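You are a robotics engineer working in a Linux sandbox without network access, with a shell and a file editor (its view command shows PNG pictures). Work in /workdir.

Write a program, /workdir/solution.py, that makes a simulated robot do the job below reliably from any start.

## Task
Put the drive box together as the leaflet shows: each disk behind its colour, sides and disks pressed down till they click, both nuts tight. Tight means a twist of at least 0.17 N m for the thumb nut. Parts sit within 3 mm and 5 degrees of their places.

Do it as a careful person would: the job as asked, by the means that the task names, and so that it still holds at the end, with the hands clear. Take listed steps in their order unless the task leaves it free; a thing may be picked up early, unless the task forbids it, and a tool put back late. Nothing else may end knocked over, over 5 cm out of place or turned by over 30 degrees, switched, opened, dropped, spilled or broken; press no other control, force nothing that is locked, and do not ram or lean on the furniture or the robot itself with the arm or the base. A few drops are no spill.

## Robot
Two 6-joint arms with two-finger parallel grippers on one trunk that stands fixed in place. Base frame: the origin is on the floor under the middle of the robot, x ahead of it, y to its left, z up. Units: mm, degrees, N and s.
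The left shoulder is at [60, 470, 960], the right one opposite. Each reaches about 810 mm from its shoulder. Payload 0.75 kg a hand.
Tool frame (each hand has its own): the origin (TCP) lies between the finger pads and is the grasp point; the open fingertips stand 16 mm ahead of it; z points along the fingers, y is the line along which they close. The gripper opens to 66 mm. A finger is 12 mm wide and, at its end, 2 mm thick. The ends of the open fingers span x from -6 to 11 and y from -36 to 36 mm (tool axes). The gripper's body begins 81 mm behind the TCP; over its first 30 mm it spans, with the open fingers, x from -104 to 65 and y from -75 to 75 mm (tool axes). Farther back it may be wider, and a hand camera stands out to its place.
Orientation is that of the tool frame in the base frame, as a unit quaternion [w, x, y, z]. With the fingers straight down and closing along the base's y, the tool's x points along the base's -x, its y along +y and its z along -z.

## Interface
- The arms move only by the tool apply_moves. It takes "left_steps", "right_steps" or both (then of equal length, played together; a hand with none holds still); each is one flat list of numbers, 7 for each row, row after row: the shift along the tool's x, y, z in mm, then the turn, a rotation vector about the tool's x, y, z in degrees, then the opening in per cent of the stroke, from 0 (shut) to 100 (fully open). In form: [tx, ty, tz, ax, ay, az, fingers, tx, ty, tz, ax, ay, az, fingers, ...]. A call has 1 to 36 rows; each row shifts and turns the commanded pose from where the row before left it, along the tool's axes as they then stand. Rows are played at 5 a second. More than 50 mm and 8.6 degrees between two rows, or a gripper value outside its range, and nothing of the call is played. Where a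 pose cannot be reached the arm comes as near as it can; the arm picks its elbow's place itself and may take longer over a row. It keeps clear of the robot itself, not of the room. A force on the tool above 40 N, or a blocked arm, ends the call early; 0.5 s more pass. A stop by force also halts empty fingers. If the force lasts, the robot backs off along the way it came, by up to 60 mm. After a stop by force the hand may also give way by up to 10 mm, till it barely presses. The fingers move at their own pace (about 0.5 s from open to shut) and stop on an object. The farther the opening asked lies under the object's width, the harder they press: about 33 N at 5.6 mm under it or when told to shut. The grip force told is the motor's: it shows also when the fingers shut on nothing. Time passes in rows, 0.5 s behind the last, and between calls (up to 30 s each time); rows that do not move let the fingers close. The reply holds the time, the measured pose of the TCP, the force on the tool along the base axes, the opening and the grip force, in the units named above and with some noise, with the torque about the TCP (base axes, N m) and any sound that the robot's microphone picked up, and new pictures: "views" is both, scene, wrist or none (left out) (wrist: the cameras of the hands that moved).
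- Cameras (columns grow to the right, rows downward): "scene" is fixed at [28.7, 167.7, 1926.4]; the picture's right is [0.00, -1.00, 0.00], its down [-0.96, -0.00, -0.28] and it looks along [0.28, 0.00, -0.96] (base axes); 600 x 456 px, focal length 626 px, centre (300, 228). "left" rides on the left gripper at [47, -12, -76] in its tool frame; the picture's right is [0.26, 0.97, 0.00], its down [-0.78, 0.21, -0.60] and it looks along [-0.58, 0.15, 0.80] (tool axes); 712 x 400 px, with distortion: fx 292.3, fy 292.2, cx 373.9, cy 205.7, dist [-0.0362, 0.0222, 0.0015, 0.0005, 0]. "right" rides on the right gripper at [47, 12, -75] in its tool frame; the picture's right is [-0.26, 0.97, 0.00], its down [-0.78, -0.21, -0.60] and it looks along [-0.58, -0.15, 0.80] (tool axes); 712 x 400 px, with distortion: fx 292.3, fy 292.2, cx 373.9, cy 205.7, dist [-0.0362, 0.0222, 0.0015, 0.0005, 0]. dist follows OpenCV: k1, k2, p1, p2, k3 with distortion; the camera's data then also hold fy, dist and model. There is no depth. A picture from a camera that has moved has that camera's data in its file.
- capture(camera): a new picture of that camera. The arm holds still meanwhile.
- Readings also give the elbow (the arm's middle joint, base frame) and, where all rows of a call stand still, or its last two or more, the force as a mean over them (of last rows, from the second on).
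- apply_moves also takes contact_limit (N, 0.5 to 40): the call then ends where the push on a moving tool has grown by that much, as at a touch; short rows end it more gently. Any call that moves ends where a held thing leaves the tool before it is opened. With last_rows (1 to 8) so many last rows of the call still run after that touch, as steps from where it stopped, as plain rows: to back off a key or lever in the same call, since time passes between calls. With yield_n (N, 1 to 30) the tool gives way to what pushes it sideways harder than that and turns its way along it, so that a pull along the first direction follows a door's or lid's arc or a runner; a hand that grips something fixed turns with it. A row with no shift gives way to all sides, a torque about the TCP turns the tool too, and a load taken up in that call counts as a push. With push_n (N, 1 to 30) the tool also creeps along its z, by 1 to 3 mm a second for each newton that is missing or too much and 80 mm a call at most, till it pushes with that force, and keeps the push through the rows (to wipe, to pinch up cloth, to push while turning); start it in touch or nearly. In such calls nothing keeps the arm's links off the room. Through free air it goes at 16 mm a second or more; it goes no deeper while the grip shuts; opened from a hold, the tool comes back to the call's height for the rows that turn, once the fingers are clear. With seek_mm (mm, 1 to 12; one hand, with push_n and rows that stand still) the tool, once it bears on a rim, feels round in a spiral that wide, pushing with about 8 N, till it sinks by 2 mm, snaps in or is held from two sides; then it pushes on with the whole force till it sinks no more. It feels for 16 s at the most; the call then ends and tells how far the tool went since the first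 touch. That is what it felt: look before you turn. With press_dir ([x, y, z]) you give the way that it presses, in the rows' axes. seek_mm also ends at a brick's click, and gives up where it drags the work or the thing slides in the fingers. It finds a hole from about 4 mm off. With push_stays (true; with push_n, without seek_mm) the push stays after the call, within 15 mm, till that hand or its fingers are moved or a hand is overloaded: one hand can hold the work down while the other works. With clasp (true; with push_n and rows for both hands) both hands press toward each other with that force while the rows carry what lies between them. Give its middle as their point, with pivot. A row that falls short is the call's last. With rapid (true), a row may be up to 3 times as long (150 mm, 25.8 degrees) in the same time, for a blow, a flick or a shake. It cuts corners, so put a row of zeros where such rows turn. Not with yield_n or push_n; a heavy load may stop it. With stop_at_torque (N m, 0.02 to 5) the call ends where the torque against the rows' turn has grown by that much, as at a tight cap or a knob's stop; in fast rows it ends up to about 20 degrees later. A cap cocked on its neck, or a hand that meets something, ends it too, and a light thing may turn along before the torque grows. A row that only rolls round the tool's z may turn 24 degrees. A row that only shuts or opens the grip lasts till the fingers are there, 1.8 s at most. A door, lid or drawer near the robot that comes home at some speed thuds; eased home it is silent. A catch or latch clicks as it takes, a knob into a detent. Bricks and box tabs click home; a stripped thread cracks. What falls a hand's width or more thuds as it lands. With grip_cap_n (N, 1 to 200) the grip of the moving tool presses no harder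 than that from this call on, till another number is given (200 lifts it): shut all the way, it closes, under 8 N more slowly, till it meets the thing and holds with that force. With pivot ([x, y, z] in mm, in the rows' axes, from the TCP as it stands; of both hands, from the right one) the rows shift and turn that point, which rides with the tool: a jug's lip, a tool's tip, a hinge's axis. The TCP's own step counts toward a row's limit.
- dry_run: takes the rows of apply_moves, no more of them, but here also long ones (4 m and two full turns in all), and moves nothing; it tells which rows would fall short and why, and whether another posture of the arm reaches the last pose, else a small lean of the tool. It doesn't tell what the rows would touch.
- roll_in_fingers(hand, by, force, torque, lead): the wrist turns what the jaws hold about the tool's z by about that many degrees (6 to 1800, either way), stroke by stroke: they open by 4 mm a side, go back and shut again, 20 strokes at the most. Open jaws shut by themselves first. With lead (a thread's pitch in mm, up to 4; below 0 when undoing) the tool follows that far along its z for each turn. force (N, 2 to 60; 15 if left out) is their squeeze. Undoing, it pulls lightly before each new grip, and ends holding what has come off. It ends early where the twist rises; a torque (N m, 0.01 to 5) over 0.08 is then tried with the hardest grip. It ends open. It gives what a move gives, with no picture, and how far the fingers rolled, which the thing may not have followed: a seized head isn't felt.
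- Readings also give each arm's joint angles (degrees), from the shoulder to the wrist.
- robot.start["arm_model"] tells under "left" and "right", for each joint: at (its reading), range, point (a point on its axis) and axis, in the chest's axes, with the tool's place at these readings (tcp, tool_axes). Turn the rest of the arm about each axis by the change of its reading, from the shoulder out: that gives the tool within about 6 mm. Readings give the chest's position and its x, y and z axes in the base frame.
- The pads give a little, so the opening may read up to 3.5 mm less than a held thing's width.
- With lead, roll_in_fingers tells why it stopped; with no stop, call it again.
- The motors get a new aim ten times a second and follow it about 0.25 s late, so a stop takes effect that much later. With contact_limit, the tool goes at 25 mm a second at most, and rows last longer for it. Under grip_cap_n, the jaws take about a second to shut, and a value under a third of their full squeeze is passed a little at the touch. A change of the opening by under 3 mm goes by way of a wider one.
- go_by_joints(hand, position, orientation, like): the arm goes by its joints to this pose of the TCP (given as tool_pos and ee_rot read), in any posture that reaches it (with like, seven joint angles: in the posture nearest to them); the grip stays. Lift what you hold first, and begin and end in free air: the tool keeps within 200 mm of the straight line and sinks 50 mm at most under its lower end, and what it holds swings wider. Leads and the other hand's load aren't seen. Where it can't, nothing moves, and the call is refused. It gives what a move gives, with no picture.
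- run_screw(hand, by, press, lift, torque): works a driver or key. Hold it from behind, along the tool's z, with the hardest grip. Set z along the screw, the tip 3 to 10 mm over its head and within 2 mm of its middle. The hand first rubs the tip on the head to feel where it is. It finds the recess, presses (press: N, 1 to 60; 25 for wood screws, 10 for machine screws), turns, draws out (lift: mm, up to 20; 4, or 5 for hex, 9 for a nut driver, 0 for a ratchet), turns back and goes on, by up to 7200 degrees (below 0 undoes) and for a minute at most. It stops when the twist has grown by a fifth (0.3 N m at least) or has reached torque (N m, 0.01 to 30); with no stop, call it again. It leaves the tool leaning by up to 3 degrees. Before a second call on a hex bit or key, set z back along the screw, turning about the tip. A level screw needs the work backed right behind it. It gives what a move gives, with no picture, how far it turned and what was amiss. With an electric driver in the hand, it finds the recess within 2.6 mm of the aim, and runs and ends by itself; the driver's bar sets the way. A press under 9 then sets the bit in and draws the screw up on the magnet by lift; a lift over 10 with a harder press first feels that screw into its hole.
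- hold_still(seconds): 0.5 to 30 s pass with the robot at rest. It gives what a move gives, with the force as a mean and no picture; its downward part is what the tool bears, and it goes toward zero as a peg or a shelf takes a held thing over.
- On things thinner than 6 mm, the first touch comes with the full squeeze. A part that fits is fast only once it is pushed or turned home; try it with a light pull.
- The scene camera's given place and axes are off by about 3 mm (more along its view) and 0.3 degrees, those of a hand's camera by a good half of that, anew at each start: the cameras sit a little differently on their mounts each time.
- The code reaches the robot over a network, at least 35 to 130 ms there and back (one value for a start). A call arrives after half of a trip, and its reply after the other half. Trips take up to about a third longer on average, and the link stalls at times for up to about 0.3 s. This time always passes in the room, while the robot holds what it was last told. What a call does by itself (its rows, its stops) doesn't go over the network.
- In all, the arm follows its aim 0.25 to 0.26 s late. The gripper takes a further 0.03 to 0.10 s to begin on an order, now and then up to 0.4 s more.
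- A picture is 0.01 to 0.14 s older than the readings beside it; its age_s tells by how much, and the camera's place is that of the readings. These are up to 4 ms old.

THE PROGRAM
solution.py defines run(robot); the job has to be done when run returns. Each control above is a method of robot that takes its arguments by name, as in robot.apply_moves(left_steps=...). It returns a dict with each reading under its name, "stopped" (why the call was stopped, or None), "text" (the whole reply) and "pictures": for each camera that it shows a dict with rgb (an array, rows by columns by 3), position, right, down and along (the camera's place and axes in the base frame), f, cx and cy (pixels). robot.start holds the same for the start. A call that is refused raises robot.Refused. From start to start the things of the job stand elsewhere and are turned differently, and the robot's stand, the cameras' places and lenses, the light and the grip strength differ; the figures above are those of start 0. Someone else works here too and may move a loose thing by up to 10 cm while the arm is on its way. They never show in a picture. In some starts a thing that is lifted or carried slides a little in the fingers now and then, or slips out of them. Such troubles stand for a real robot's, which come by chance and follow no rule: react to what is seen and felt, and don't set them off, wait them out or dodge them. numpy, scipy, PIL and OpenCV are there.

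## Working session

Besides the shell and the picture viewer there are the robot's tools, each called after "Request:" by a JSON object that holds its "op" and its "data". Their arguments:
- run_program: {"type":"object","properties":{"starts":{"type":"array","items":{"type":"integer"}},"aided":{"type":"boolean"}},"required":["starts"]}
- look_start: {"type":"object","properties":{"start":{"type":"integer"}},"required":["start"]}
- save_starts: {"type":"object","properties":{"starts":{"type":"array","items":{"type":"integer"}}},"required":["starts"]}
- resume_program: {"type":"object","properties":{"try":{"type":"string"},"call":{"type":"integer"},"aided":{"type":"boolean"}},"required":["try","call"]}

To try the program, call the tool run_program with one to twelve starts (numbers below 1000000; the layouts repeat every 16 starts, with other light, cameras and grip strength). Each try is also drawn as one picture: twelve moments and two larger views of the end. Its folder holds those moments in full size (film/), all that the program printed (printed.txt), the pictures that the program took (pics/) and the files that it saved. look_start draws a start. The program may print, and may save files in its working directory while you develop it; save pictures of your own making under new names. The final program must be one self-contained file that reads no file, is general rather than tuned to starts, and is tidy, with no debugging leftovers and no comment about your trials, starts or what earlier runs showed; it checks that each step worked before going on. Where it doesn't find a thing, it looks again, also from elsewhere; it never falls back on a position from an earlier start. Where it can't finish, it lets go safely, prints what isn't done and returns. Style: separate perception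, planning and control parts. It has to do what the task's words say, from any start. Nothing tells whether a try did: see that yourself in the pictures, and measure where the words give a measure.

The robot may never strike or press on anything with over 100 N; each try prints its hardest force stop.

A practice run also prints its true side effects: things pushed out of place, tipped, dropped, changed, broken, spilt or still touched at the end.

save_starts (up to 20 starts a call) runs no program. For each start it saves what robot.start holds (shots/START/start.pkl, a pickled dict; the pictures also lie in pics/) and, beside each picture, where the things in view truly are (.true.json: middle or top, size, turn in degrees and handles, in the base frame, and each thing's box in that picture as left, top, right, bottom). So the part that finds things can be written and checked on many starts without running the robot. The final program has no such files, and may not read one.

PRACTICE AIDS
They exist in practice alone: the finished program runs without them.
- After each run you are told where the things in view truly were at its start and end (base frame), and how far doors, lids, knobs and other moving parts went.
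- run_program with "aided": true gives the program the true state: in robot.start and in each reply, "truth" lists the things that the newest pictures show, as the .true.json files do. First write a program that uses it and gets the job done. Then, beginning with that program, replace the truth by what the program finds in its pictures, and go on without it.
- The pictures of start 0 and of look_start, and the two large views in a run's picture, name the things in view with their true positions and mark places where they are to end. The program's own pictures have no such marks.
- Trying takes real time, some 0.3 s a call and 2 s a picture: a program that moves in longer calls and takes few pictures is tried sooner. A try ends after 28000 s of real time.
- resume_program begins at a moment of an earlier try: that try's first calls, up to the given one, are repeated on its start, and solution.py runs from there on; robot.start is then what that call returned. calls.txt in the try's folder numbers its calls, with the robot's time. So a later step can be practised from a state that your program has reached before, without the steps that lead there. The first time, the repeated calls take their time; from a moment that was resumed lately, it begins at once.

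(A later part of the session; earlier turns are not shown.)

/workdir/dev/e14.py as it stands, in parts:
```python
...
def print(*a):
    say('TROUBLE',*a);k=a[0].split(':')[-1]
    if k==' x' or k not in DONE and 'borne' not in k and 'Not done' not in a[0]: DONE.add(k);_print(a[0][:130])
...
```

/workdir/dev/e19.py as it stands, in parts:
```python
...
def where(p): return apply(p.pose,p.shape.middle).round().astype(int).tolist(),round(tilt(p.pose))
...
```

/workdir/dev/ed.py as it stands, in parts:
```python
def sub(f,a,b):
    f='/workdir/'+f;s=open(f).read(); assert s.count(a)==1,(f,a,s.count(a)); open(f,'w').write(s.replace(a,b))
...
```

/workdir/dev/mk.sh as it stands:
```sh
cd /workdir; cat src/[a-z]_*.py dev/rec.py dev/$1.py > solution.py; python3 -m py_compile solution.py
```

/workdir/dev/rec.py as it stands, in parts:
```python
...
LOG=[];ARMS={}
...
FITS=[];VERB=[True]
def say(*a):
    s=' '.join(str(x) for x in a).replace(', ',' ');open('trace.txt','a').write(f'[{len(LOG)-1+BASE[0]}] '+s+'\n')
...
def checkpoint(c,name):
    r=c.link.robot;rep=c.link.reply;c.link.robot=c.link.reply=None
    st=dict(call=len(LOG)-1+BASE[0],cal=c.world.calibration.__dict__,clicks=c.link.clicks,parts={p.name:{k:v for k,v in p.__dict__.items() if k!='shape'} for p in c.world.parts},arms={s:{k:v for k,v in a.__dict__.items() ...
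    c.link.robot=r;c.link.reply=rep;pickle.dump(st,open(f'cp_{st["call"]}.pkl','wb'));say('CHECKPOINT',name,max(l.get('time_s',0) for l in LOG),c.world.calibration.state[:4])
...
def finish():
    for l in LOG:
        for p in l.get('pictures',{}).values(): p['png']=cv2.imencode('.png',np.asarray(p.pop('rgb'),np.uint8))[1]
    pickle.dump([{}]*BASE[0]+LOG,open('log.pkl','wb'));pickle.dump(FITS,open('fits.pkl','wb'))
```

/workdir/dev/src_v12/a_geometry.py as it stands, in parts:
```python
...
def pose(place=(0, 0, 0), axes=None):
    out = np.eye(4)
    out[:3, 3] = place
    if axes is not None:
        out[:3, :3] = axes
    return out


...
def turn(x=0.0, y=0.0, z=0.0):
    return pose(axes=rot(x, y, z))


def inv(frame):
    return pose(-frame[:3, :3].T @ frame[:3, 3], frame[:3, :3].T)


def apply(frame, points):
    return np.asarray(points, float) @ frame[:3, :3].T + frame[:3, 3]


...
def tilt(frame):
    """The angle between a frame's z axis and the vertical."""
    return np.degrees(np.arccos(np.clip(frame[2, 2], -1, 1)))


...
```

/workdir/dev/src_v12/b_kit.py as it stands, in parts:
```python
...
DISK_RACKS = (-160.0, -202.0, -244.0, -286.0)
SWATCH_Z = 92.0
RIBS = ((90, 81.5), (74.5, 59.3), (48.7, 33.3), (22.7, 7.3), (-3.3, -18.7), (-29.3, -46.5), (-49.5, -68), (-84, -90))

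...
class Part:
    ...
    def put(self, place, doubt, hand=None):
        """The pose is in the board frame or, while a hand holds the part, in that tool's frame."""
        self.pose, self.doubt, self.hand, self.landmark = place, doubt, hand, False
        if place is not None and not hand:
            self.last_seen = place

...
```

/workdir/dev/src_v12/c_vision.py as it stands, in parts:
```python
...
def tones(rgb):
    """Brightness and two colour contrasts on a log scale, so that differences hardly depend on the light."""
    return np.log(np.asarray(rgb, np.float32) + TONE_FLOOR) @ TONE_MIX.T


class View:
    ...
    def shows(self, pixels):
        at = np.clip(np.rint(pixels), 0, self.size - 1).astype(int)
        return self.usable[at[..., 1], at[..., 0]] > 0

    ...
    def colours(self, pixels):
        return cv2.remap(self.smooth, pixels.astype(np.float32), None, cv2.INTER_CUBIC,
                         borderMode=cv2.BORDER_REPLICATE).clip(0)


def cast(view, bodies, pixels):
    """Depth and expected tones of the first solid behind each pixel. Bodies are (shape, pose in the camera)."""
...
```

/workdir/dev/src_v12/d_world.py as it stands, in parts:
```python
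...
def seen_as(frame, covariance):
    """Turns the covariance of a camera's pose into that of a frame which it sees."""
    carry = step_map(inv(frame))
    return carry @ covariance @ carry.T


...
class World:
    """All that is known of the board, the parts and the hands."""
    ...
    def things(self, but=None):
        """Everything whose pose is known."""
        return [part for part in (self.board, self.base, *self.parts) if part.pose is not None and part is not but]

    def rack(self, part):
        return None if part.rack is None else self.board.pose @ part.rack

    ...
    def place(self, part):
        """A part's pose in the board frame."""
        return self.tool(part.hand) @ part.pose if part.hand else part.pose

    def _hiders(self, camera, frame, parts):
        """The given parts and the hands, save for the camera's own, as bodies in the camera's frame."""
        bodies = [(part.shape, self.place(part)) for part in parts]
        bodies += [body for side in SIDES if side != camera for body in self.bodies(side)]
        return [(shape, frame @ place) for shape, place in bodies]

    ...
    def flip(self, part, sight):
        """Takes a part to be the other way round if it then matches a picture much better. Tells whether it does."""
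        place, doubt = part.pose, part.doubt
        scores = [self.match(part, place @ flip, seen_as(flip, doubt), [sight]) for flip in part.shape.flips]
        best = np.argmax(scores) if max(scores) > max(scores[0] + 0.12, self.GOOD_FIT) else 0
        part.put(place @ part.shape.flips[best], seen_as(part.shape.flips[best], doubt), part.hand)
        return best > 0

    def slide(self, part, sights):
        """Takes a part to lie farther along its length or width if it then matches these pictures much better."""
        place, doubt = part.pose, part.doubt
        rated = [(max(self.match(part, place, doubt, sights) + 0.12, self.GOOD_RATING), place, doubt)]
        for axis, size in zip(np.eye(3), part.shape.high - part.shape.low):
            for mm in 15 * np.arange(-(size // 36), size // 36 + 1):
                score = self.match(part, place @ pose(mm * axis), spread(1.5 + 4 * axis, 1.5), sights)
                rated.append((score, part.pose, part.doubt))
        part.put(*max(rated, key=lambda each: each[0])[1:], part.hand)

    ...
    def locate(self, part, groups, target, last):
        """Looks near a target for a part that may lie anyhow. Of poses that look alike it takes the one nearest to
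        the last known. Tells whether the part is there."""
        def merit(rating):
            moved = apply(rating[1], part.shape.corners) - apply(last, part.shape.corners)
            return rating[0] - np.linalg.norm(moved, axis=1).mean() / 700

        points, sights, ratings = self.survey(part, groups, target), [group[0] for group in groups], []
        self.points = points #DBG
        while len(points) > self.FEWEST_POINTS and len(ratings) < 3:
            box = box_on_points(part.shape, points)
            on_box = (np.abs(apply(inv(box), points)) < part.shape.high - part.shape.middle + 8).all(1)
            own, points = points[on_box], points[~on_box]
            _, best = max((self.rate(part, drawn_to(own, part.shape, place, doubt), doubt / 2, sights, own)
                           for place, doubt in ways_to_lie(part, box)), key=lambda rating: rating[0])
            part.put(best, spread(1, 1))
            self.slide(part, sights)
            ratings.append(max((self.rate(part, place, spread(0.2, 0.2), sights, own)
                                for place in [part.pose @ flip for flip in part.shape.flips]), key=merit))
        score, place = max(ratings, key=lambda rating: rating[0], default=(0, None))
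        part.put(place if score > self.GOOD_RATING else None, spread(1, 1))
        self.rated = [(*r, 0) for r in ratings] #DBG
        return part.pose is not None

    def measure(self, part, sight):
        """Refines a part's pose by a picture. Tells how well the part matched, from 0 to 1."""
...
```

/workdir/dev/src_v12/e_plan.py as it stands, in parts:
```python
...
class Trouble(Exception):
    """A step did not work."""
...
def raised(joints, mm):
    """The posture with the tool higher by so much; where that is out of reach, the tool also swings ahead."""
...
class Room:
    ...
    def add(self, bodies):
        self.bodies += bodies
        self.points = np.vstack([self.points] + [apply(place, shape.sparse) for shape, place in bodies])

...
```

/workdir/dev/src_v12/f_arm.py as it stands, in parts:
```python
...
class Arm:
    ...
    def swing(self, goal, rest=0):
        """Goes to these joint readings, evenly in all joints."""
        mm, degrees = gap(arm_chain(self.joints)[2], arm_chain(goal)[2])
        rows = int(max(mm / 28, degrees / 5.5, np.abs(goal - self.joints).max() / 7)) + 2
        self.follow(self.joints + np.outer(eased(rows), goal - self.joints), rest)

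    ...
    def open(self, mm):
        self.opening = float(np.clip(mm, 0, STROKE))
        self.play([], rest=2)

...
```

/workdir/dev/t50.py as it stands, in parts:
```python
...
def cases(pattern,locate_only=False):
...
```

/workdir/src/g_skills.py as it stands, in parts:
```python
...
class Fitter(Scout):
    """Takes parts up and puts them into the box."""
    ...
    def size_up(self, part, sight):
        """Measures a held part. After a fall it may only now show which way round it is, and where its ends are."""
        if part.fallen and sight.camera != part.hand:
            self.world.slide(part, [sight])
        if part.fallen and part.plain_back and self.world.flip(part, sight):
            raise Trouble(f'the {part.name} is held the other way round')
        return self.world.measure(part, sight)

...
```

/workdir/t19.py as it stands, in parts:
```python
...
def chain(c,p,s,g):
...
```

```bash
cd /workdir; cat > /tmp/ed1.py <<'EOF'
exec(open('/workdir/dev/ed.py').read())
sub('src/b_kit.py', "SWATCH_Z = 92.0\n",
"DISK_HALVES = np.array([[(x, 4.8, low + z) for x in range(-22, 23, 4) for z in range(0, 21, 4)] for low in (20, 58)])\nSWATCH_Z = 92.0\n")
sub('src/d_world.py', "    def slide(self, part, sights):\n",
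'''    def turn_round(self, disk, sights):
        """Takes a disk to face the other way if pictures show its label in the place of its circuit board, which
        makes the lower half of its face dark and green, or the reverse. Tells whether they do."""
        votes = 0
        for sight in sights:
            frame = sight.frame @ self.place(disk)
            eye = inv(frame)[:3, 3] - disk.shape.middle
            points = apply(frame, DISK_HALVES * (1, np.sign(eye[1]), 1))
            pixels, hiders = sight.view.pixels(points), self._hiders(sight.camera, sight.frame, self.things(but=disk))
            depths = np.array([cast(sight.view, hiders, half)[0] for half in pixels])
            bare = sight.view.shows(pixels) & (depths > points[..., 2])
            if abs(eye[1]) > 0.3 * np.linalg.norm(eye) and bare.mean(1).min() > 0.5:
                lower, upper = np.nanmedian(np.where(bare[..., None], tones(sight.view.colours(pixels)), np.nan), 1)
                votes += np.sign(eye[1]) * np.sign((upper - lower) @ (0.5, 3, 0) - 0.35)
        if votes > 0:
            disk.put(disk.pose @ turn(z=180), seen_as(turn(z=180), disk.doubt), disk.hand)
        return votes > 0

    def slide(self, part, sights):
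''')
sub('src/d_world.py', """        self.rated = [(*r, 0) for r in ratings] #DBG
""", """        self.rated = [(*r, 0) for r in ratings] #DBG
        if part.pose is not None and part.kind == 'disk':
            self.turn_round(part, sights)
""")
sub('src/g_skills.py', """        if part.fallen and part.plain_back and self.world.flip(part, sight):
""", """        if part.fallen and (part.plain_back and self.world.flip(part, sight)
                            or part.kind == 'disk' and self.world.turn_round(part, [sight])):
""")
EOF
python3 /tmp/ed1.py
cat > dev/t52.py <<'EOF'
__name__='x'
exec(open('/workdir/dev/t50.py').read())
for name,w,p,S in itertools.chain(cases('042_start61[67]',True),cases('037_start60[12]',True),cases('051_start720'),cases('051_start745')):
    P=p.pose;a=w.turn_round(p,S);p.pose=P@turn(z=180);b=w.turn_round(p,S);print(name,a,b)
EOF
python3 dev/t52.py; cat dev/rec.py | head -80; grep -n "def drop" -A32 src/e_plan.py; grep -n "def handover" -A45 src/e_plan.py; grep -n "def first_grip" -A25 src/e_plan.py
```

```text
616/219 False True
617/188 False True
720h180 False True
720h183 False True
720h213 False False
720h258 False True
720h261 False True
745h240 False False
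745h294 False True
745h297 False True
745h309 False True
745h312 False True


import pickle,time,os,traceback
np.set_printoptions(precision=2,suppress=True,linewidth=200)
LOG=[];ARMS={}
_call=Link.call
def _rec(self,name,**a):
    r=_call(self,name,**a);d=dict(r);d['call']=name;d['args']={k:v for k,v in a.items() if 'steps' not in k};LOG.append(d);return r
Link.call=_rec
_play=Arm.play
def _p(self,aims,rest=0,**o):
    r=_play(self,aims,rest,**o);LOG[-1].update(side=self.side,aim=self.aim.copy(),q=self.joints.copy(),sense=self.sense.copy(),tool=self.tool,tag=TAG[0]);return r
Arm.play=_p
TAG=['']
FITS=[];VERB=[True]
def say(*a):
    s=' '.join(str(x) for x in a).replace(', ',' ');open('trace.txt','a').write(f'[{len(LOG)-1+BASE[0]}] '+s+'\n')
BASE=[0]
_fit=Fit.__init__
def _f(self,view,group,frame,cov,hiders=()):
    _fit(self,view,group,frame,cov,hiders)
    if self.count>=12: FITS.append(dict(call=view.call,cam=view.cam,n=len(group),points=apply(self.frame@inv(self._last),self.outline.points),found=self.found,score=self.score,frame=self.frame))
Fit.__init__=_f
_ref=Fit._refine
def _r(self,*a): self._last=self.frame;_ref(self,*a)
Fit._refine=_r
_view=View.__init__
def _v(self,p):
    _view(self,p);self.call,self.cam=next(((i+BASE[0],c) for i in range(len(LOG)-1,-1,-1) for c,x in LOG[i].get('pictures',{}).items() if x is p),(-1,''))
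View.__init__=_v
_see=World.see
def _s(self,side,*a,**k):
    T=self.tool(side);S=_see(self,side,*a,**k);say('see',side,round(S.score,2),to_step(inv(T)@self.tool(side))[:3].round(1).tolist());return S
World.see=_s
_BT=[np.eye(4)]
def BT(sight):
    for t in LOG[sight.view.call-BASE[0]].get('truth',[]):
        if t['name']=='drive box base': _BT[0]=pose((*t['centre'][:2],752),rot(z=wrap(t['yaw']+90,180)))
    return _BT[0]
_meas=World.measure
def _m(self,part,sight,*a,**k):
    T=part.pose;r=_meas(self,part,sight,*a,**k)
    try:
        est=apply(BT(sight)@self.place(part),(part.shape.low*(1,1,0)+part.shape.high)/2)
        tr=sorted([(np.round(t['centre']-est,1).tolist(),t['tilt']) for t in LOG[sight.view.call-BASE[0]].get('truth',[]) if part.name.split()[-1 if 'nut' in part.name else 0] in t['name'] and 'job' not in t['name']],key=lambda t:np.linalg.norm(t[0]))
        say('measure',part.name,sight.camera[0],sight.view.call,round(r,2),FITS[-1]['found'].size,'step',to_step(inv(T)@part.pose).round(1).tolist(),'off',to_step(inv(part.seat)@self.place(part)).round(1).tolist(),*tr[:1])
    except Exception as e: say('dbg',repr(e))
    return r
World.measure=_m
_call2=Link.call
def _c(self,name,**a):
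    q0=dict(self.world.joints)
    try: r=_call2(self,name,**a)
    except self.robot.Refused as e: LOG.append({'call':name,'refused':str(e)});say('NOTE refused',name,e);raise
    if name=='go_by_joints' and abs(self.world.joints[a['hand']]-q0[a['hand']]).max()>1.2: say('NOTE anchor',(self.world.joints[a['hand']]-q0[a['hand']]).round(1).tolist())
    if r.get('heard'): say('SOUND',r['heard'])
    if r['stopped']: say('STOPPED',r['stopped'])
    if 'out of reach' in r['text']: say('REACH')
    for s in SIDES:
        if s+'_steps' in a:
            held=[p for p in self.world.parts if p.hand==s];T=self.world.tool(s)
            say(' mv',s[0],*([to_step(inv(p.seat)@self.world.place(p)).round(1).tolist() for p in held] or ['tip',apply(T,FINGERTIP).round(1).tolist()]),'w',r[s+'_width'],'F',np.round(r[s+'_contact_force']).astype(int).tolist(),'Mz',r[s+'_moment'][2],'tw',round(float(np.dot(r[s+'_moment'],T[:3,2])/T[2,2]),2),'g',r[s+'_grip_force'])
    return r
Link.call=_c
def checkpoint(c,name):
    r=c.link.robot;rep=c.link.reply;c.link.robot=c.link.reply=None
    st=dict(call=len(LOG)-1+BASE[0],cal=c.world.calibration.__dict__,clicks=c.link.clicks,parts={p.name:{k:v for k,v in p.__dict__.items() if k!='shape'} for p in c.world.parts},arms={s:{k:v for k,v in a.__dict__.items() if k not in('link','world')} for s,a in c.arms.items()})
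    c.link.robot=r;c.link.reply=rep;pickle.dump(st,open(f'cp_{st["call"]}.pkl','wb'));say('CHECKPOINT',name,max(l.get('time_s',0) for l in LOG),c.world.calibration.state[:4])
def restore(c,path):
    st=pickle.load(open(path,'rb'));BASE[0]=st['call'];c.world.calibration.__dict__.update(st['cal'])
    c.link.clicks=st.get('clicks',6);c.world.parts[2].shape=panel_shape(1,'white',DISK_COLOURS)
    for p,(n,d) in zip(c.world.parts,st['parts'].items()):
        p.__dict__.update({k:v for k,v in d.items() if k in('pose','doubt','hand','landmark','name','rack') or k=='seat' and p.kind=='nut'})
        if p.kind=='disk': p.shape=disk_shape(n.split()[0])
    for s,d in st['arms'].items(): c.arms[s].__dict__.update(d)
def finish():
    for l in LOG:
        for p in l.get('pictures',{}).values(): p['png']=cv2.imencode('.png',np.asarray(p.pop('rgb'),np.uint8))[1]
    pickle.dump([{}]*BASE[0]+LOG,open('log.pkl','wb'));pickle.dump(FITS,open('fits.pkl','wb'))
323:    def drop(self, side, part, tool, width, leeway=0):
324-        """How far over its seat a hand with this pose on the part has to let go of it; infinite if it can't.
325-        `leeway` eases the margins, for a grip that has come out a little off the plan."""
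326-        hover = part.rim + HOVER - 2 * leeway
327-        for height in range(0, LARGEST_DROP + 2 * leeway + 1, 2):
328-            if self.can_work(side, part, part.seat @ tool, width + NARROW_GAP, (height, hover), leeway):
329-                return height
330-        return np.inf
331-
332-    def placing_grips(self, side, part):
333-        """The grips by which this hand can put a part in, each with its cost, the best first."""
334-        costs = [(grip.cost + 5 * self.drop(side, part, grip.tool, grip.width), grip) for grip in top_grips(part)]
335-        return cheapest_first(costs)
336-
337-    def passing_grips(self, part):
338-        """The grips from which the right hand can pass a part on to be put in, each with its cost."""
339-        if part.slotted:
340-            return cheapest_first((4 * abs(grip.pitch - 85) + grip.pad[2], grip) for grip in edge_grips(part))
341-        return self.leading_to(self.placing_grips('left', part), 'right', part)
342-
343-    @staticmethod
344-    def leading_to(options, side, part):
345-        """The odd grips of this hand that leave room for the best of the other hand's options."""
346-        odd = [(1500 + grip.cost, grip) for grip in odd_grips(side, part)]
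347-        return [option for _, best in options[:1] for option in beside(best.tool, odd)]
348-
349-    def taking_over(self, side, part):
350-        """Lists of (cost, grip) by which this hand may take a part over. The first leads straight to the part's seat;
351-        with the others, this hand only holds the part while the other one takes a better grip."""
352-        if side == 'left':
353-            yield self.placing_grips(side, part)
354-            yield [(1000 + grip.cost, grip) for grip in top_grips(part)
355-                   if part.slotted and grip.pitch <= 0 < grip.pad[0]]
362:    def handover(self, part):
363-        """The grip by which the other hand is to take a held part over, and the part's pose for that."""
364-        for options in self.taking_over(OTHER[part.hand], part):
365-            for _, grip in beside(inv(part.pose), options)[:4]:
366-                place = self.meeting(part, grip)
367-                if place is not None:
368-                    return grip, place
369-        raise Trouble(f'the {part.name} cannot be handed over')
370-
371-    def first_grip(self, part):
372-        """The hand and the grip for taking a part up: one that can also put it in, or else hand it over well.
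373-        The thin controller leans in its rack, and comes out of it best if it is held from above."""
374-        direct = cheapest_first((cost + self.strain(side, part, grip), (side, grip))
375-                                for side in SIDES for cost, grip in self.placing_grips(side, part))
376-        if direct and direct[0][0] < HANDOVER_COST * (1 + (part.name == 'controller')):
377-            return direct[0][1]
378-        options = sum(itertools.islice(self.taking_over('left', part), 2), [])
379-        indirect = cheapest_first((cost, ('right', grip)) for grip in edge_grips(part)
380-                                  if self.can_take('right', part, grip) for cost, _ in beside(grip.tool, options)[:1])
381-        return (indirect + direct)[0][1] if indirect + direct else None
382-
383-    def moving_grip(self, part):
384-        """A hand and a grip by which a loose part that stands upright can be moved to a better place, or None."""
385-        for side, grip in itertools.product(SIDES, top_grips(part)):
386-            if not part.latches and not part.slotted and self.can_take(side, part, grip):
387-                return side, grip
388-        return None
389-
390-    def odd_grip(self, part):
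391-        """A hand and a grip for taking up a part that has fallen, from as high up and with as few handovers as may be;
392-        or None."""
393-        rated = []
394-        for side in SIDES:
395-            following = next(self.taking_over(OTHER[side], part))[:12]
396-            grips = odd_grips(side, part, (0, -40, 40, -60, 60), range(-45, 46, 15), (14, 9, 6))
397-            for grip in top_grips(part) * (part.kind != 'nut') + grips:
398-                place = self.taking(side, part, grip)
399-                if place is not None:
400-                    tool = place @ grip.tool
401-                    handovers = 1 + (side == 'left') + 2 * (not beside(grip.hold, following))
402-                    repeats = sum(max(gap(tool, tried)) < 25 for tried in part.odd_tries)
403-                    rated.append((grip.cost - tilt(tool) + 40 * handovers + 200 * repeats, (side, grip)))
404-        return cheapest_first(rated)[0][1] if rated else None
405-
406-    def sliding_way(self, near, far):
407-        """How far a part with these points on its edges has to be shoved to meet a step or to ride up on to the
371:    def first_grip(self, part):
372-        """The hand and the grip for taking a part up: one that can also put it in, or else hand it over well.
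373-        The thin controller leans in its rack, and comes out of it best if it is held from above."""
374-        direct = cheapest_first((cost + self.strain(side, part, grip), (side, grip))
375-                                for side in SIDES for cost, grip in self.placing_grips(side, part))
376-        if direct and direct[0][0] < HANDOVER_COST * (1 + (part.name == 'controller')):
377-            return direct[0][1]
378-        options = sum(itertools.islice(self.taking_over('left', part), 2), [])
379-        indirect = cheapest_first((cost, ('right', grip)) for grip in edge_grips(part)
380-                                  if self.can_take('right', part, grip) for cost, _ in beside(grip.tool, options)[:1])
381-        return (indirect + direct)[0][1] if indirect + direct else None
382-
383-    def moving_grip(self, part):
384-        """A hand and a grip by which a loose part that stands upright can be moved to a better place, or None."""
385-        for side, grip in itertools.product(SIDES, top_grips(part)):
386-            if not part.latches and not part.slotted and self.can_take(side, part, grip):
387-                return side, grip
388-        return None
389-
390-    def odd_grip(self, part):
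391-        """A hand and a grip for taking up a part that has fallen, from as high up and with as few handovers as may be;
392-        or None."""
393-        rated = []
394-        for side in SIDES:
395-            following = next(self.taking_over(OTHER[side], part))[:12]
396-            grips = odd_grips(side, part, (0, -40, 40, -60, 60), range(-45, 46, 15), (14, 9, 6))
```

```bash
cd /workdir; ls runs | tail -14; ls runs/052_start761 runs/052_start761/pics | head -12; cat runs/052_start761/pics/*scene*.json | head -30; cat runs/052_start761/printed.txt; cat dev/full.py; sed -n 349,361p src/e_plan.py
```

```text
051_start741
051_start745
052_start752
052_start753
052_start754
052_start755
052_start756
052_start757
052_start758
052_start759
052_start760
052_start761
052_start762
052_start763
runs/052_start761:
calls.txt
film
film.png
pics
printed.txt
solution.py

runs/052_start761/pics:
000_left.json
000_left.png
000_right.json
{"position": [-28.3, -466.6, 1851.3], "right": [0.8099, -0.5865, 0.0], "down": [-0.4592, -0.6341, -0.6221], "along": [0.3649, 0.5039, -0.7829], "f": 626.4, "cx": 300.0, "cy": 228.0, "age_s": 0.134}{"position": [-28.3, -466.6, 1851.3], "right": [0.8099, -0.5865, 0.0], "down": [-0.4592, -0.6341, -0.6221], "along": [0.3649, 0.5039, -0.7829], "f": 626.4, "cx": 300.0, "cy": 228.0, "age_s": 0.125}blue disk, try 1: the right arm was stopped: stopped in row 11 (right hand): the held thing left the tool; the commanded pose is now the measured one
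blue disk, try 2: the blue disk stays 4 mm over its seat
blue disk, try 3: the blue disk stays 4 mm over its seat
blue disk, try 4: the blue disk stays 4 mm over its seat
blue disk, try 5: the blue disk stays 4 mm over its seat
blue disk, try 6: the blue disk stays 4 mm over its seat
blue disk, try 7: the left arm was stopped: stopped in row 5 (left hand): the force on the tool passed its limit at 43 N (the readings are from after the stop); the commanded pose is now the measured one
blue disk, try 8: the blue disk stays 4 mm over its seat
Stopped: the blue disk could not be put in.
Not done: blue disk, controller, filter, fan, lid, left nut, right nut

_run=run;_iwr=install_with_retries;_print=print
def print(*a): say('TROUBLE',*a);_print(*a)
def install_with_retries(c,p):
    _iwr(c,p);checkpoint(c,p.name+' in')
def run(robot):
    LOG.append(dict(robot.start))
    try: _run(robot)
    except Exception: traceback.print_exc()
    finally: finish()
    def taking_over(self, side, part):
        """Lists of (cost, grip) by which this hand may take a part over. The first leads straight to the part's seat;
        with the others, this hand only holds the part while the other one takes a better grip."""
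        if side == 'left':
            yield self.placing_grips(side, part)
            yield [(1000 + grip.cost, grip) for grip in top_grips(part)
                   if part.slotted and grip.pitch <= 0 < grip.pad[0]]
            yield self.leading_to(self.passing_grips(part), side, part)
        else:
            yield self.passing_grips(part)
            yield self.leading_to(self.placing_grips('left', part), side, part)
        yield [(2000 + grip.cost, grip) for grip in odd_grips(side, part)]
```

```bash
cd /workdir; cat > dev/e21.py <<'EOF'

_take=Fitter.take;RNG=[None];DONE=set();_print=print;PLAIN=[False];BLIND=[False]
def print(*a):
    say('TROUBLE',*a)
    if 'borne' not in a[0] and 'Not done' not in a[0]: _print(a[0][:130])
def take(c,p,side,grip):
    say('TAKE',p.name,side,type(grip).__name__,grip.pitch,round(grip.cost),round(grip.width,1));_take(c,p,side,grip);rng=RNG[0]
    if not PLAIN[0] and p.kind=='disk' and p.name not in DONE and not DONE.add(p.name) and rng.random()<.6:
        a=c.arms[p.hand];more=rng.choice([0,5,15])
        a.swing(raised(a.joints,more)+rng.normal(size=6)*(.25,0,0,1,1,1))
        a.opening=a.width+12;a.swing(raised(a.joints,40),rest=2);raise Trouble('x')
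Fitter.take=take
_shove=Fitter.shove
def shove(c,p): say('SHOVE',p.name);_shove(c,p)
Fitter.shove=shove
_ho=Fitter.hand_over
def ho(c,p): say('HANDOVER',p.name,p.hand);_ho(c,p)
Fitter.hand_over=ho
_rg=Fitter.regrip
def rg(c,p):
    r=_rg(c,p);BLIND[0]=False;say('DROP',r);return r
Fitter.regrip=rg
_tr=World.turn_round
def tr(w,p,S):
    r=not BLIND[0] and _tr(w,p,S)
    if r: print(f'TURNED {p.name} hand {p.hand} by {S[0].camera} {S[0].view.call}')
    return r
World.turn_round=tr
_loc=World.locate
def loc(w,p,groups,*a):
    checkpoint(FIT[0],f'LOCATE {p.name} {[[s.view.call for s in g] for g in groups]}');World.measure=_meas;n=len(FITS)
    r=_loc(w,p,groups,*a);World.measure=_m;del FITS[n:]
    say('LOCATED',[(round(float(s),2),apply(P,p.shape.middle).round().tolist(),round(tilt(P))) for s,P,_ in sorted(w.rated,key=lambda r:-r[0])[:3]]);return r
World.locate=loc
_run=run;_iwr=install_with_retries;FIT=[None]
def install_with_retries(c,p):
    FIT[0]=c
    if p.kind=='card': raise Trouble('enough')
    if not PLAIN[0] and p is c.world.parts[4]:
        BLIND[0]=True;DONE.add(p.name);p.fallen=True;p.pose=p.pose@turn(z=180);p.rack=p.rack@turn(z=180)
    _iwr(c,p);checkpoint(c,p.name+' in')
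def run(robot):
    x=robot.start['pictures']['scene']['position'][0];PLAIN[0]=abs(x+28.3)<.06
    LOG.append(dict(robot.start));RNG[0]=np.random.default_rng(int(abs(x)*10))
    try: _run(robot)
    except Exception: traceback.print_exc()
    finally: finish()
EOF
sh dev/mk.sh e21
```

```text
(no output)
```

Request:
{"op": "run_program", "data": {"starts": [761,600,603,605], "aided": true}}

```text
start 761: the program ran to its end; ended at 552 s after 322 calls; force stops 0; side effects: none; picture: runs/053_start761/film.png
truly, at the start (base frame, mm): backplane board middle [350.0, 175.0, 764.0], turned -90.0 degrees; fan cassette middle [430.0, -111.0, 802.0], turned -90.0 degrees; dust filter middle [430.0, -51.0, 802.0], turned -90.0 degrees; controller card middle [430.0, 3.0, 802.0], turned -90.0 degrees; drive box lid middle [434.0, 545.0, 759.0], turned -20.0 degrees; front side panel middle [465.0, 377.0, 807.0], turned 0.0 degrees; rear side panel middle [465.0, 328.0, 807.0], turned 0.0 degrees; red disk drive middle [550.0, -69.0, 805.0], turned -90.0 degrees; yellow disk drive middle [550.0, 15.0, 805.0], turned -90.0 degrees; green disk drive middle [550.0, -111.0, 805.0], turned -90.0 degrees; blue disk drive middle [550.0, -27.0, 805.0], turned -90.0 degrees; thumb nut middle [340.0, 0.0, 760.0], turned -90.0 degrees; thumb nut middle [354.0, -66.0, 760.0], turned 29.0 degrees; drive box base middle [470.0, 175.0, 821.0], turned -90.0 degrees; blue job board middle [455.0, 175.0, 762.0], turned -90.0 degrees; drive box leaflet middle [747.0, 146.0, 873.0], turned -91.0 degrees
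truly, at the end (base frame, mm): backplane board middle [470.0, 183.0, 770.0], turned -90.0 degrees; fan cassette middle [430.0, -111.0, 802.0], turned -90.0 degrees; dust filter middle [430.0, -51.0, 802.0], turned -90.0 degrees; controller card middle [430.0, 2.0, 802.0], turned -90.0 degrees; drive box lid middle [434.0, 545.0, 759.0], turned -20.0 degrees; front side panel middle [435.0, 175.0, 821.0], turned -90.0 degrees; rear side panel middle [505.0, 175.0, 821.0], turned -90.0 degrees; red disk drive middle [470.0, 229.0, 822.0], turned -90.0 degrees; yellow disk drive middle [470.0, 203.0, 822.0], turned -90.0 degrees; green disk drive middle [470.0, 177.0, 822.0], turned -90.0 degrees; blue disk drive middle [470.0, 151.0, 822.0], turned -90.0 degrees; thumb nut middle [340.0, 0.0, 760.0], turned -90.0 degrees; thumb nut middle [354.0, -66.0, 760.0], turned 29.0 degrees
Stopped: enough.

start 600: the program ran to its end; ended at 1239 s after 617 calls; force stops 3, the hardest at 40 N; side effects: none; picture: runs/053_start600/film.png
truly, at the start (base frame, mm): backplane board middle [400.0, 175.0, 764.0], turned -90.0 degrees; fan cassette middle [480.0, -111.0, 802.0], turned -90.0 degrees; dust filter middle [480.0, -51.0, 802.0], turned -90.0 degrees; controller card middle [480.0, 3.0, 802.0], turned -90.0 degrees; drive box lid middle [522.0, 543.0, 760.0], turned -75.0 degrees; front side panel middle [515.0, 377.0, 807.0], turned 0.0 degrees; rear side panel middle [515.0, 328.0, 807.0], turned 0.0 degrees; red disk drive middle [600.0, -69.0, 805.0], turned -90.0 degrees; yellow disk drive middle [600.0, 15.0, 805.0], turned -90.0 degrees; green disk drive middle [600.0, -111.0, 805.0], turned -90.0 degrees; blue disk drive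 middle [600.0, -27.0, 805.0], turned -90.0 degrees; thumb nut middle [390.0, 0.0, 760.0], turned -90.0 degrees; thumb nut middle [383.0, -84.0, 760.0], turned 16.0 degrees; drive box base middle [520.0, 175.0, 821.0], turned -90.0 degrees; blue job board middle [505.0, 175.0, 762.0], turned -90.0 degrees
truly, at the end (base frame, mm): backplane board middle [510.0, 177.0, 770.0], turned -92.0 degrees; fan cassette middle [461.0, -115.0, 802.0], turned -92.0 degrees; dust filter middle [462.0, -55.0, 802.0], turned -92.0 degrees; controller card middle [464.0, -2.0, 802.0], turned -92.0 degrees; drive box lid middle [522.0, 538.0, 760.0], turned -76.0 degrees; front side panel middle [474.0, 170.0, 821.0], turned -92.0 degrees; rear side panel middle [544.0, 168.0, 821.0], turned -92.0 degrees; red disk drive middle [511.0, 223.0, 822.0], turned -92.0 degrees; yellow disk drive middle [510.0, 197.0, 822.0], turned -92.0 degrees; green disk drive middle [509.0, 171.0, 822.0], turned -92.0 degrees; blue disk drive middle [396.0, 53.0, 787.0], turned -141.0 degrees; thumb nut middle [374.0, -2.0, 760.0], turned -92.0 degrees; thumb nut middle [364.0, -85.0, 760.0], turned 15.0 degrees
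red disk, try 1: x
TURNED yellow disk hand left by right 281
yellow disk, try 1: the yellow disk is held the other way round
green disk, try 1: the right arm was stopped: stopped in row 11 (right hand): the held thing left the tool; the commanded pose is 
TURNED green disk hand None by right 333
green disk, try 2: the right arm was stopped: stopped in row 12 (right hand): the held thing left the tool; the commanded pose is 
blue disk, try 1: x
blue disk, try 2: the right arm was stopped: stopped in row 12 (right hand): the force on the tool passed its limit at 40 N (the r
blue disk, try 3: the right arm was stopped: stopped in row 5 (right hand): the force on the tool passed its limit at 40 N (the re
blue disk, try 4: the right arm was stopped: stopped in row 4 (right hand): the force on the tool passed its limit at 40 N (the re
blue disk, try 5: the left arm was stopped: out of reach
blue disk, try 6: the fingers missed the blue disk
blue disk, try 7: neither hand sees the blue disk
TURNED blue disk hand left by right 602
blue disk, try 8: the blue disk is held the other way round
Stopped: the blue disk could not be put in.

start 603: the program ran to its end; ended at 1172 s after 561 calls; force stops 0; side effects: none; picture: runs/053_start603/film.png
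truly, at the start (base frame, mm): backplane board middle [250.0, 125.0, 764.0], turned -90.0 degrees; fan cassette middle [330.0, -161.0, 802.0], turned -90.0 degrees; dust filter middle [330.0, -101.0, 802.0], turned -90.0 degrees; controller card middle [330.0, -47.0, 802.0], turned -90.0 degrees; drive box lid middle [301.0, 470.0, 762.0], turned -9.0 degrees; front side panel middle [365.0, 327.0, 807.0], turned 0.0 degrees; rear side panel middle [365.0, 278.0, 807.0], turned 0.0 degrees; red disk drive middle [450.0, -119.0, 805.0], turned -90.0 degrees; yellow disk drive middle [450.0, -35.0, 805.0], turned -90.0 degrees; green disk drive middle [450.0, -161.0, 805.0], turned -90.0 degrees; blue disk drive middle [450.0, -77.0, 805.0], turned -90.0 degrees; thumb nut middle [249.0, -66.0, 760.0], turned 61.0 degrees; thumb nut middle [240.0, -120.0, 760.0], turned -90.0 degrees; drive box base middle [370.0, 125.0, 821.0], turned -90.0 degrees; blue job board middle [355.0, 125.0, 762.0], turned -90.0 degrees; blue staff t-shirt middle [577.0, -366.0, 784.0], its own corners (two of the hem, then the upper outer ends) [[483.0, -373.0, 743.0], [587.0, -347.0, 742.0], [496.0, -494.0, 752.0], [508.0, -306.0, 741.0]], the middle of its top edge [687.0, -397.0, 745.0], 12% lying open
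truly, at the end (base frame, mm): fan cassette middle [330.0, -161.0, 802.0], turned -90.0 degrees; dust filter middle [330.0, -101.0, 802.0], turned -90.0 degrees; controller card middle [330.0, -48.0, 802.0], turned -90.0 degrees; drive box lid middle [301.0, 470.0, 762.0], turned -9.0 degrees; front side panel middle [335.0, 125.0, 821.0], turned -90.0 degrees; rear side panel middle [405.0, 125.0, 821.0], turned -90.0 degrees; red disk drive middle [370.0, 179.0, 822.0], turned -90.0 degrees; yellow disk drive middle [370.0, 153.0, 822.0], turned -90.0 degrees; green disk drive middle [453.0, -223.0, 755.0], turned 90.0 degrees; blue disk drive middle [450.0, -77.0, 805.0], turned -90.0 degrees; thumb nut middle [249.0, -66.0, 760.0], turned 61.0 degrees; thumb nut middle [240.0, -120.0, 760.0], turned -90.0 degrees; blue staff t-shirt middle [577.0, -366.0, 784.0], its own corners (two of the hem, then the upper outer ends) [[483.0, -373.0, 743.0], [587.0, -347.0, 742.0], [496.0, -494.0, 752.0], [508.0, -306.0, 741.0]], the middle of its top edge [687.0, -397.0, 745.0], 12% lying open
red disk, try 1: the right arm was stopped: stopped in row 10 (right hand): the held thing left the tool; the commanded pose is no
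TURNED yellow disk hand left by right 224
yellow disk, try 1: the yellow disk is held the other way round
green disk, try 1: x
green disk, try 2: the green disk lies so that no hand can take it
green disk, try 3: the green disk lies so that no hand can take it
green disk, try 4: the green disk lies so that no hand can take it
green disk, try 5: the green disk lies so that no hand can take it
green disk, try 6: the green disk lies so that no hand can take it
green disk, try 7: the green disk lies so that no hand can take it
green disk, try 8: the green disk lies so that no hand can take it
Stopped: the green disk could not be put in.

start 605: the program ran to its end; ended at 1230 s after 582 calls; force stops 0; side effects: none; picture: runs/053_start605/film.png
truly, at the start (base frame, mm): backplane board middle [350.0, 225.0, 764.0], turned -90.0 degrees; fan cassette middle [430.0, -61.0, 802.0], turned -90.0 degrees; dust filter middle [430.0, -1.0, 802.0], turned -90.0 degrees; controller card middle [430.0, 53.0, 802.0], turned -90.0 degrees; drive box lid middle [455.0, 590.0, 760.0], turned 56.0 degrees; front side panel middle [465.0, 427.0, 807.0], turned 0.0 degrees; rear side panel middle [465.0, 378.0, 807.0], turned 0.0 degrees; red disk drive middle [550.0, -19.0, 805.0], turned -90.0 degrees; yellow disk drive middle [550.0, 65.0, 805.0], turned -90.0 degrees; green disk drive middle [550.0, -61.0, 805.0], turned -90.0 degrees; blue disk drive middle [550.0, 23.0, 805.0], turned -90.0 degrees; thumb nut middle [325.0, 66.0, 760.0], turned 6.0 degrees; thumb nut middle [340.0, -20.0, 760.0], turned -90.0 degrees; drive box base middle [470.0, 225.0, 821.0], turned -90.0 degrees; blue job board middle [455.0, 225.0, 762.0], turned -90.0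 degrees
truly, at the end (base frame, mm): backplane board middle [470.0, 233.0, 770.0], turned -90.0 degrees; fan cassette middle [430.0, -61.0, 802.0], turned -90.0 degrees; dust filter middle [430.0, -1.0, 802.0], turned -90.0 degrees; controller card middle [430.0, 52.0, 802.0], turned -90.0 degrees; drive box lid middle [455.0, 590.0, 760.0], turned 56.0 degrees; front side panel middle [435.0, 225.0, 821.0], turned -90.0 degrees; rear side panel middle [505.0, 225.0, 821.0], turned -90.0 degrees; red disk drive middle [470.0, 279.0, 822.0], turned -90.0 degrees; yellow disk drive middle [470.0, 253.0, 822.0], turned -90.0 degrees; green disk drive middle [562.0, -24.0, 808.0], turned -91.0 degrees; blue disk drive middle [550.0, 26.0, 805.0], turned -90.0 degrees; thumb nut middle [325.0, 66.0, 760.0], turned 6.0 degrees; thumb nut middle [340.0, -20.0, 760.0], turned -90.0 degrees; drive box base middle [470.0, 225.0, 821.0], turned -90.0 degrees; blue job board middle [455.0, 225.0, 762.0], turned -90.0 degrees
red disk, try 1: x
TURNED yellow disk hand left by right 227
yellow disk, try 1: the yellow disk is held the other way round
green disk, try 1: x
green disk, try 2: the right arm was stopped: stopped in row 2 (right hand): the held thing left the tool; the commanded pose is n
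green disk, try 3: the green disk lies so that no hand can take it
green disk, try 4: the green disk lies so that no hand can take it
green disk, try 5: the green disk lies so that no hand can take it
green disk, try 6: the green disk lies so that no hand can take it
green disk, try 7: the green disk lies so that no hand can take it
green disk, try 8: the green disk lies so that no hand can take it
Stopped: the green disk could not be put in.
```

```bash
cd /workdir; for r in 600 603 605; do echo == $r; grep -E "TROUBLE|TAKE|LOCATE|SHOVE|HANDOVER|DROP" runs/053_start$r/trace.txt | cut -c1-170 | awk '/green|blue/{f=1} f' | head -42; done
```

```text
== 600
[311] TAKE green disk right Grip 50 50 9.7
[318] TROUBLE green disk try 1: the right arm was stopped: stopped in row 11 (right hand): the held thing left the tool; the commanded pose is now the measured one
[362] CHECKPOINT LOCATE green disk [[333 335 337] [340 342 344] [348 350 352] [358 360 362]] 671.4 [518.52 174.45 752.45   0.15]
[362] TROUBLE TURNED green disk hand None by right 333
[362] LOCATED [(1.03 [194.0 -286.0 38.0] 180) (0.3 [146.0 -425.0 48.0] 167) (-0.29 [126.0 -393.0 -3.0] 53)]
[362] TAKE green disk right RimGrip 0.0 -306 9.5
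[374] TROUBLE green disk try 2: the right arm was stopped: stopped in row 12 (right hand): the held thing left the tool; the commanded pose is now the measured one
[407] CHECKPOINT LOCATE green disk [[380 382 384] [387 389 391] [394 396 398] [403 405 407]] 776.4 [518.46 174.42 752.48   0.15]
[407] LOCATED [(1.06 [170.0 -287.0 45.0] 166) (0.16 [108.0 -291.0 3.0] 78) (-0.02 [141.0 -409.0 -1.0] 8)]
[407] TAKE green disk right RimGrip 0.0 -270 13.6
[419] HANDOVER green disk right
[430] DROP 0
[456] TAKE blue disk right Grip 50 50 9.7
[468] TROUBLE blue disk try 1: x
[507] CHECKPOINT LOCATE blue disk [[479 481 483] [486 488 490] [494 496 498] [503 505 507]] 988.6 [518.16 174.78 752.6    0.18]
[507] LOCATED [(1.0 [103.0 -202.0 60.0] 41) (-0.12 [-7.0 -175.0 32.0] 83) (-0.81 [61.0 -303.0 -3.0] 91)]
[507] TAKE blue disk right RimGrip 0.0 -278 13.6
[517] TROUBLE blue disk try 2: the right arm was stopped: stopped in row 12 (right hand): the force on the tool passed its limit at 40 N (the readings are from after the 
[520] HANDOVER blue disk right
[521] TROUBLE blue disk try 3: the right arm was stopped: stopped in row 5 (right hand): the force on the tool passed its limit at 40 N (the readings are from after the s
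[524] HANDOVER blue disk right
[525] TROUBLE blue disk try 4: the right arm was stopped: stopped in row 4 (right hand): the force on the tool passed its limit at 40 N (the readings are from after the s
[528] HANDOVER blue disk right
[539] DROP 0
[549] TROUBLE blue disk try 5: the left arm was stopped: out of reach
[552] HANDOVER blue disk left
[566] TROUBLE blue disk try 6: the fingers missed the blue disk
[568] HANDOVER blue disk left
[578] HANDOVER blue disk right
[586] TROUBLE blue disk try 7: neither hand sees the blue disk
[588] HANDOVER blue disk right
[598] DROP 0
[603] TROUBLE TURNED blue disk hand left by right 602
[603] TROUBLE blue disk try 8: the blue disk is held the other way round
[603] TROUBLE Stopped: the blue disk could not be put in.
[603] TROUBLE Not done: blue disk controller filter fan lid left nut right nut
== 603
[253] TAKE green disk right Grip 50 50 9.7
[263] TROUBLE green disk try 1: x
[305] CHECKPOINT LOCATE green disk [[277 279 281] [284 286 288] [292 294 296] [301 303 305]] 542.4 [370.28 126.29 752.15  -0.44]
[305] LOCATED [(0.86 [83.0 -351.0 2.0] 101) (0.26 [146.0 -418.0 44.0] 166) (-0.1 [120.0 -413.0 6.0] 14)]
[305] SHOVE green disk
[305] TROUBLE green disk try 2: the green disk lies so that no hand can take it
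[346] CHECKPOINT LOCATE green disk [[318 320 322] [325 327 329] [333 335 337] [342 344 346]] 638.9 [370.86 126.34 752.24  -0.49]
[346] LOCATED [(0.81 [84.0 -351.0 2.0] 101) (0.4 [161.0 -415.0 55.0] 160) (0.25 [128.0 -455.0 42.0] 170)]
[346] SHOVE green disk
[346] TROUBLE green disk try 3: the green disk lies so that no hand can take it
[388] CHECKPOINT LOCATE green disk [[360 362 364] [367 369 371] [375 377 379] [384 386 388]] 737.4 [371.1  126.25 752.22  -0.5 ]
[388] LOCATED [(0.8 [84.0 -351.0 2.0] 101) (0.34 [158.0 -416.0 54.0] 157) (0.29 [125.0 -456.0 46.0] 173)]
[388] SHOVE green disk
[388] TROUBLE green disk try 4: the green disk lies so that no hand can take it
[430] CHECKPOINT LOCATE green disk [[402 404 406] [409 411 413] [417 419 421] [426 428 430]] 835.9 [371.38 126.45 752.21  -0.52]
[430] LOCATED [(0.81 [84.0 -351.0 2.0] 101) (0.24 [149.0 -439.0 27.0] 120) (0.12 [127.0 -456.0 37.0] 161)]
[430] SHOVE green disk
[430] TROUBLE green disk try 5: the green disk lies so that no hand can take it
[472] CHECKPOINT LOCATE green disk [[444 446 448] [451 453 455] [459 461 463] [468 470 472]] 935.3 [371.4  126.45 752.19  -0.54]
[472] LOCATED [(0.82 [84.0 -351.0 2.0] 101) (0.39 [162.0 -417.0 54.0] 158) (0.22 [130.0 -443.0 30.0] 93)]
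[472] SHOVE green disk
[472] TROUBLE green disk try 6: the green disk lies so that no hand can take it
[514] CHECKPOINT LOCATE green disk [[486 488 490] [493 495 497] [501 503 505] [510 512 514]] 1033.8 [371.4  126.4  752.16  -0.5 ]
[514] LOCATED [(0.81 [84.0 -351.0 2.0] 101) (0.31 [149.0 -423.0 54.0] 159) (0.2 [122.0 -452.0 22.0] 89)]
[514] SHOVE green disk
[514] TROUBLE green disk try 7: the green disk lies so that no hand can take it
[556] CHECKPOINT LOCATE green disk [[528 530 532] [535 537 539] [543 545 547] [552 554 556]] 1132.3 [371.44 126.43 752.13  -0.49]
[556] LOCATED [(0.8 [84.0 -351.0 2.0] 101) (0.33 [160.0 -416.0 54.0] 156) (0.31 [122.0 -457.0 41.0] 169)]
[556] SHOVE green disk
[556] TROUBLE green disk try 8: the green disk lies so that no hand can take it
[556] TROUBLE Stopped: the green disk could not be put in.
[556] TROUBLE Not done: green disk blue disk controller filter fan lid left nut right nut
== 605
[256] TAKE green disk right Grip 50 50 9.7
[265] TROUBLE green disk try 1: x
[308] CHECKPOINT LOCATE green disk [[279 281 283] [286 288 290] [294 296 298] [304 306 308]] 568.1 [467.67 223.87 752.07  -0.18]
[308] LOCATED [(1.04 [86.0 -246.0 55.0] 51) (0.44 [128.0 -456.0 44.0] 157) (0.35 [144.0 -425.0 42.0] 160)]
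[308] TAKE green disk right RimGrip 0.0 62 19.4
[321] TROUBLE green disk try 2: the right arm was stopped: stopped in row 2 (right hand): the held thing left the tool; the commanded pose is now the measured one
[362] CHECKPOINT LOCATE green disk [[333 335 337] [340 342 344] [348 350 352] [358 360 362]] 684.2 [467.7  223.94 751.94  -0.16]
[362] LOCATED [(1.08 [93.0 -247.0 57.0] 50) (0.03 [120.0 -401.0 -27.0] 174) (-0.07 [-4.0 -115.0 0.0] 19)]
[362] SHOVE green disk
[362] TROUBLE green disk try 3: the green disk lies so that no hand can take it
[405] CHECKPOINT LOCATE green disk [[376 378 380] [383 385 387] [391 393 395] [401 403 405]] 785.8 [467.71 223.97 751.99  -0.12]
[405] LOCATED [(1.07 [93.0 -247.0 57.0] 50) (0.33 [-8.0 -147.0 44.0] 87) (-0.39 [141.0 -400.0 -31.0] 122)]
[405] SHOVE green disk
[405] TROUBLE green disk try 4: the green disk lies so that no hand can take it
[448] CHECKPOINT LOCATE green disk [[419 421 423] [426 428 430] [434 436 438] [444 446 448]] 886.9 [467.84 223.96 752.01  -0.16]
[448] LOCATED [(1.04 [93.0 -247.0 57.0] 50) (0.19 [-14.0 -151.0 42.0] 120) (-0.11 [136.0 -379.0 -28.0] 32)]
[448] SHOVE green disk
[448] TROUBLE green disk try 5: the green disk lies so that no hand can take it
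[491] CHECKPOINT LOCATE green disk [[462 464 466] [469 471 473] [477 479 481] [487 489 491]] 987.9 [467.86 223.94 752.02  -0.17]
[491] LOCATED [(1.06 [93.0 -247.0 57.0] 50) (0.28 [-18.0 -146.0 39.0] 83) (0.25 [172.0 -388.0 29.0] 93)]
[491] SHOVE green disk
[491] TROUBLE green disk try 6: the green disk lies so that no hand can take it
[534] CHECKPOINT LOCATE green disk [[505 507 509] [512 514 516] [520 522 524] [530 532 534]] 1089.5 [467.98 223.99 752.05  -0.17]
[534] LOCATED [(1.05 [93.0 -247.0 57.0] 50) (0.32 [-8.0 -141.0 40.0] 85) (0.07 [128.0 -396.0 -31.0] 24)]
[534] SHOVE green disk
[534] TROUBLE green disk try 7: the green disk lies so that no hand can take it
[577] CHECKPOINT LOCATE green disk [[548 550 552] [555 557 559] [563 565 567] [573 575 577]] 1190.0 [467.95 223.9  752.06  -0.14]
[577] LOCATED [(1.08 [93.0 -247.0 57.0] 50) (0.36 [-6.0 -148.0 45.0] 83) (-0.01 [121.0 -410.0 -19.0] 165)]
[577] SHOVE green disk
[577] TROUBLE green disk try 8: the green disk lies so that no hand can take it
[577] TROUBLE Stopped: the green disk could not be put in.
[577] TROUBLE Not done: green disk blue disk controller filter fan lid left nut right nut
```

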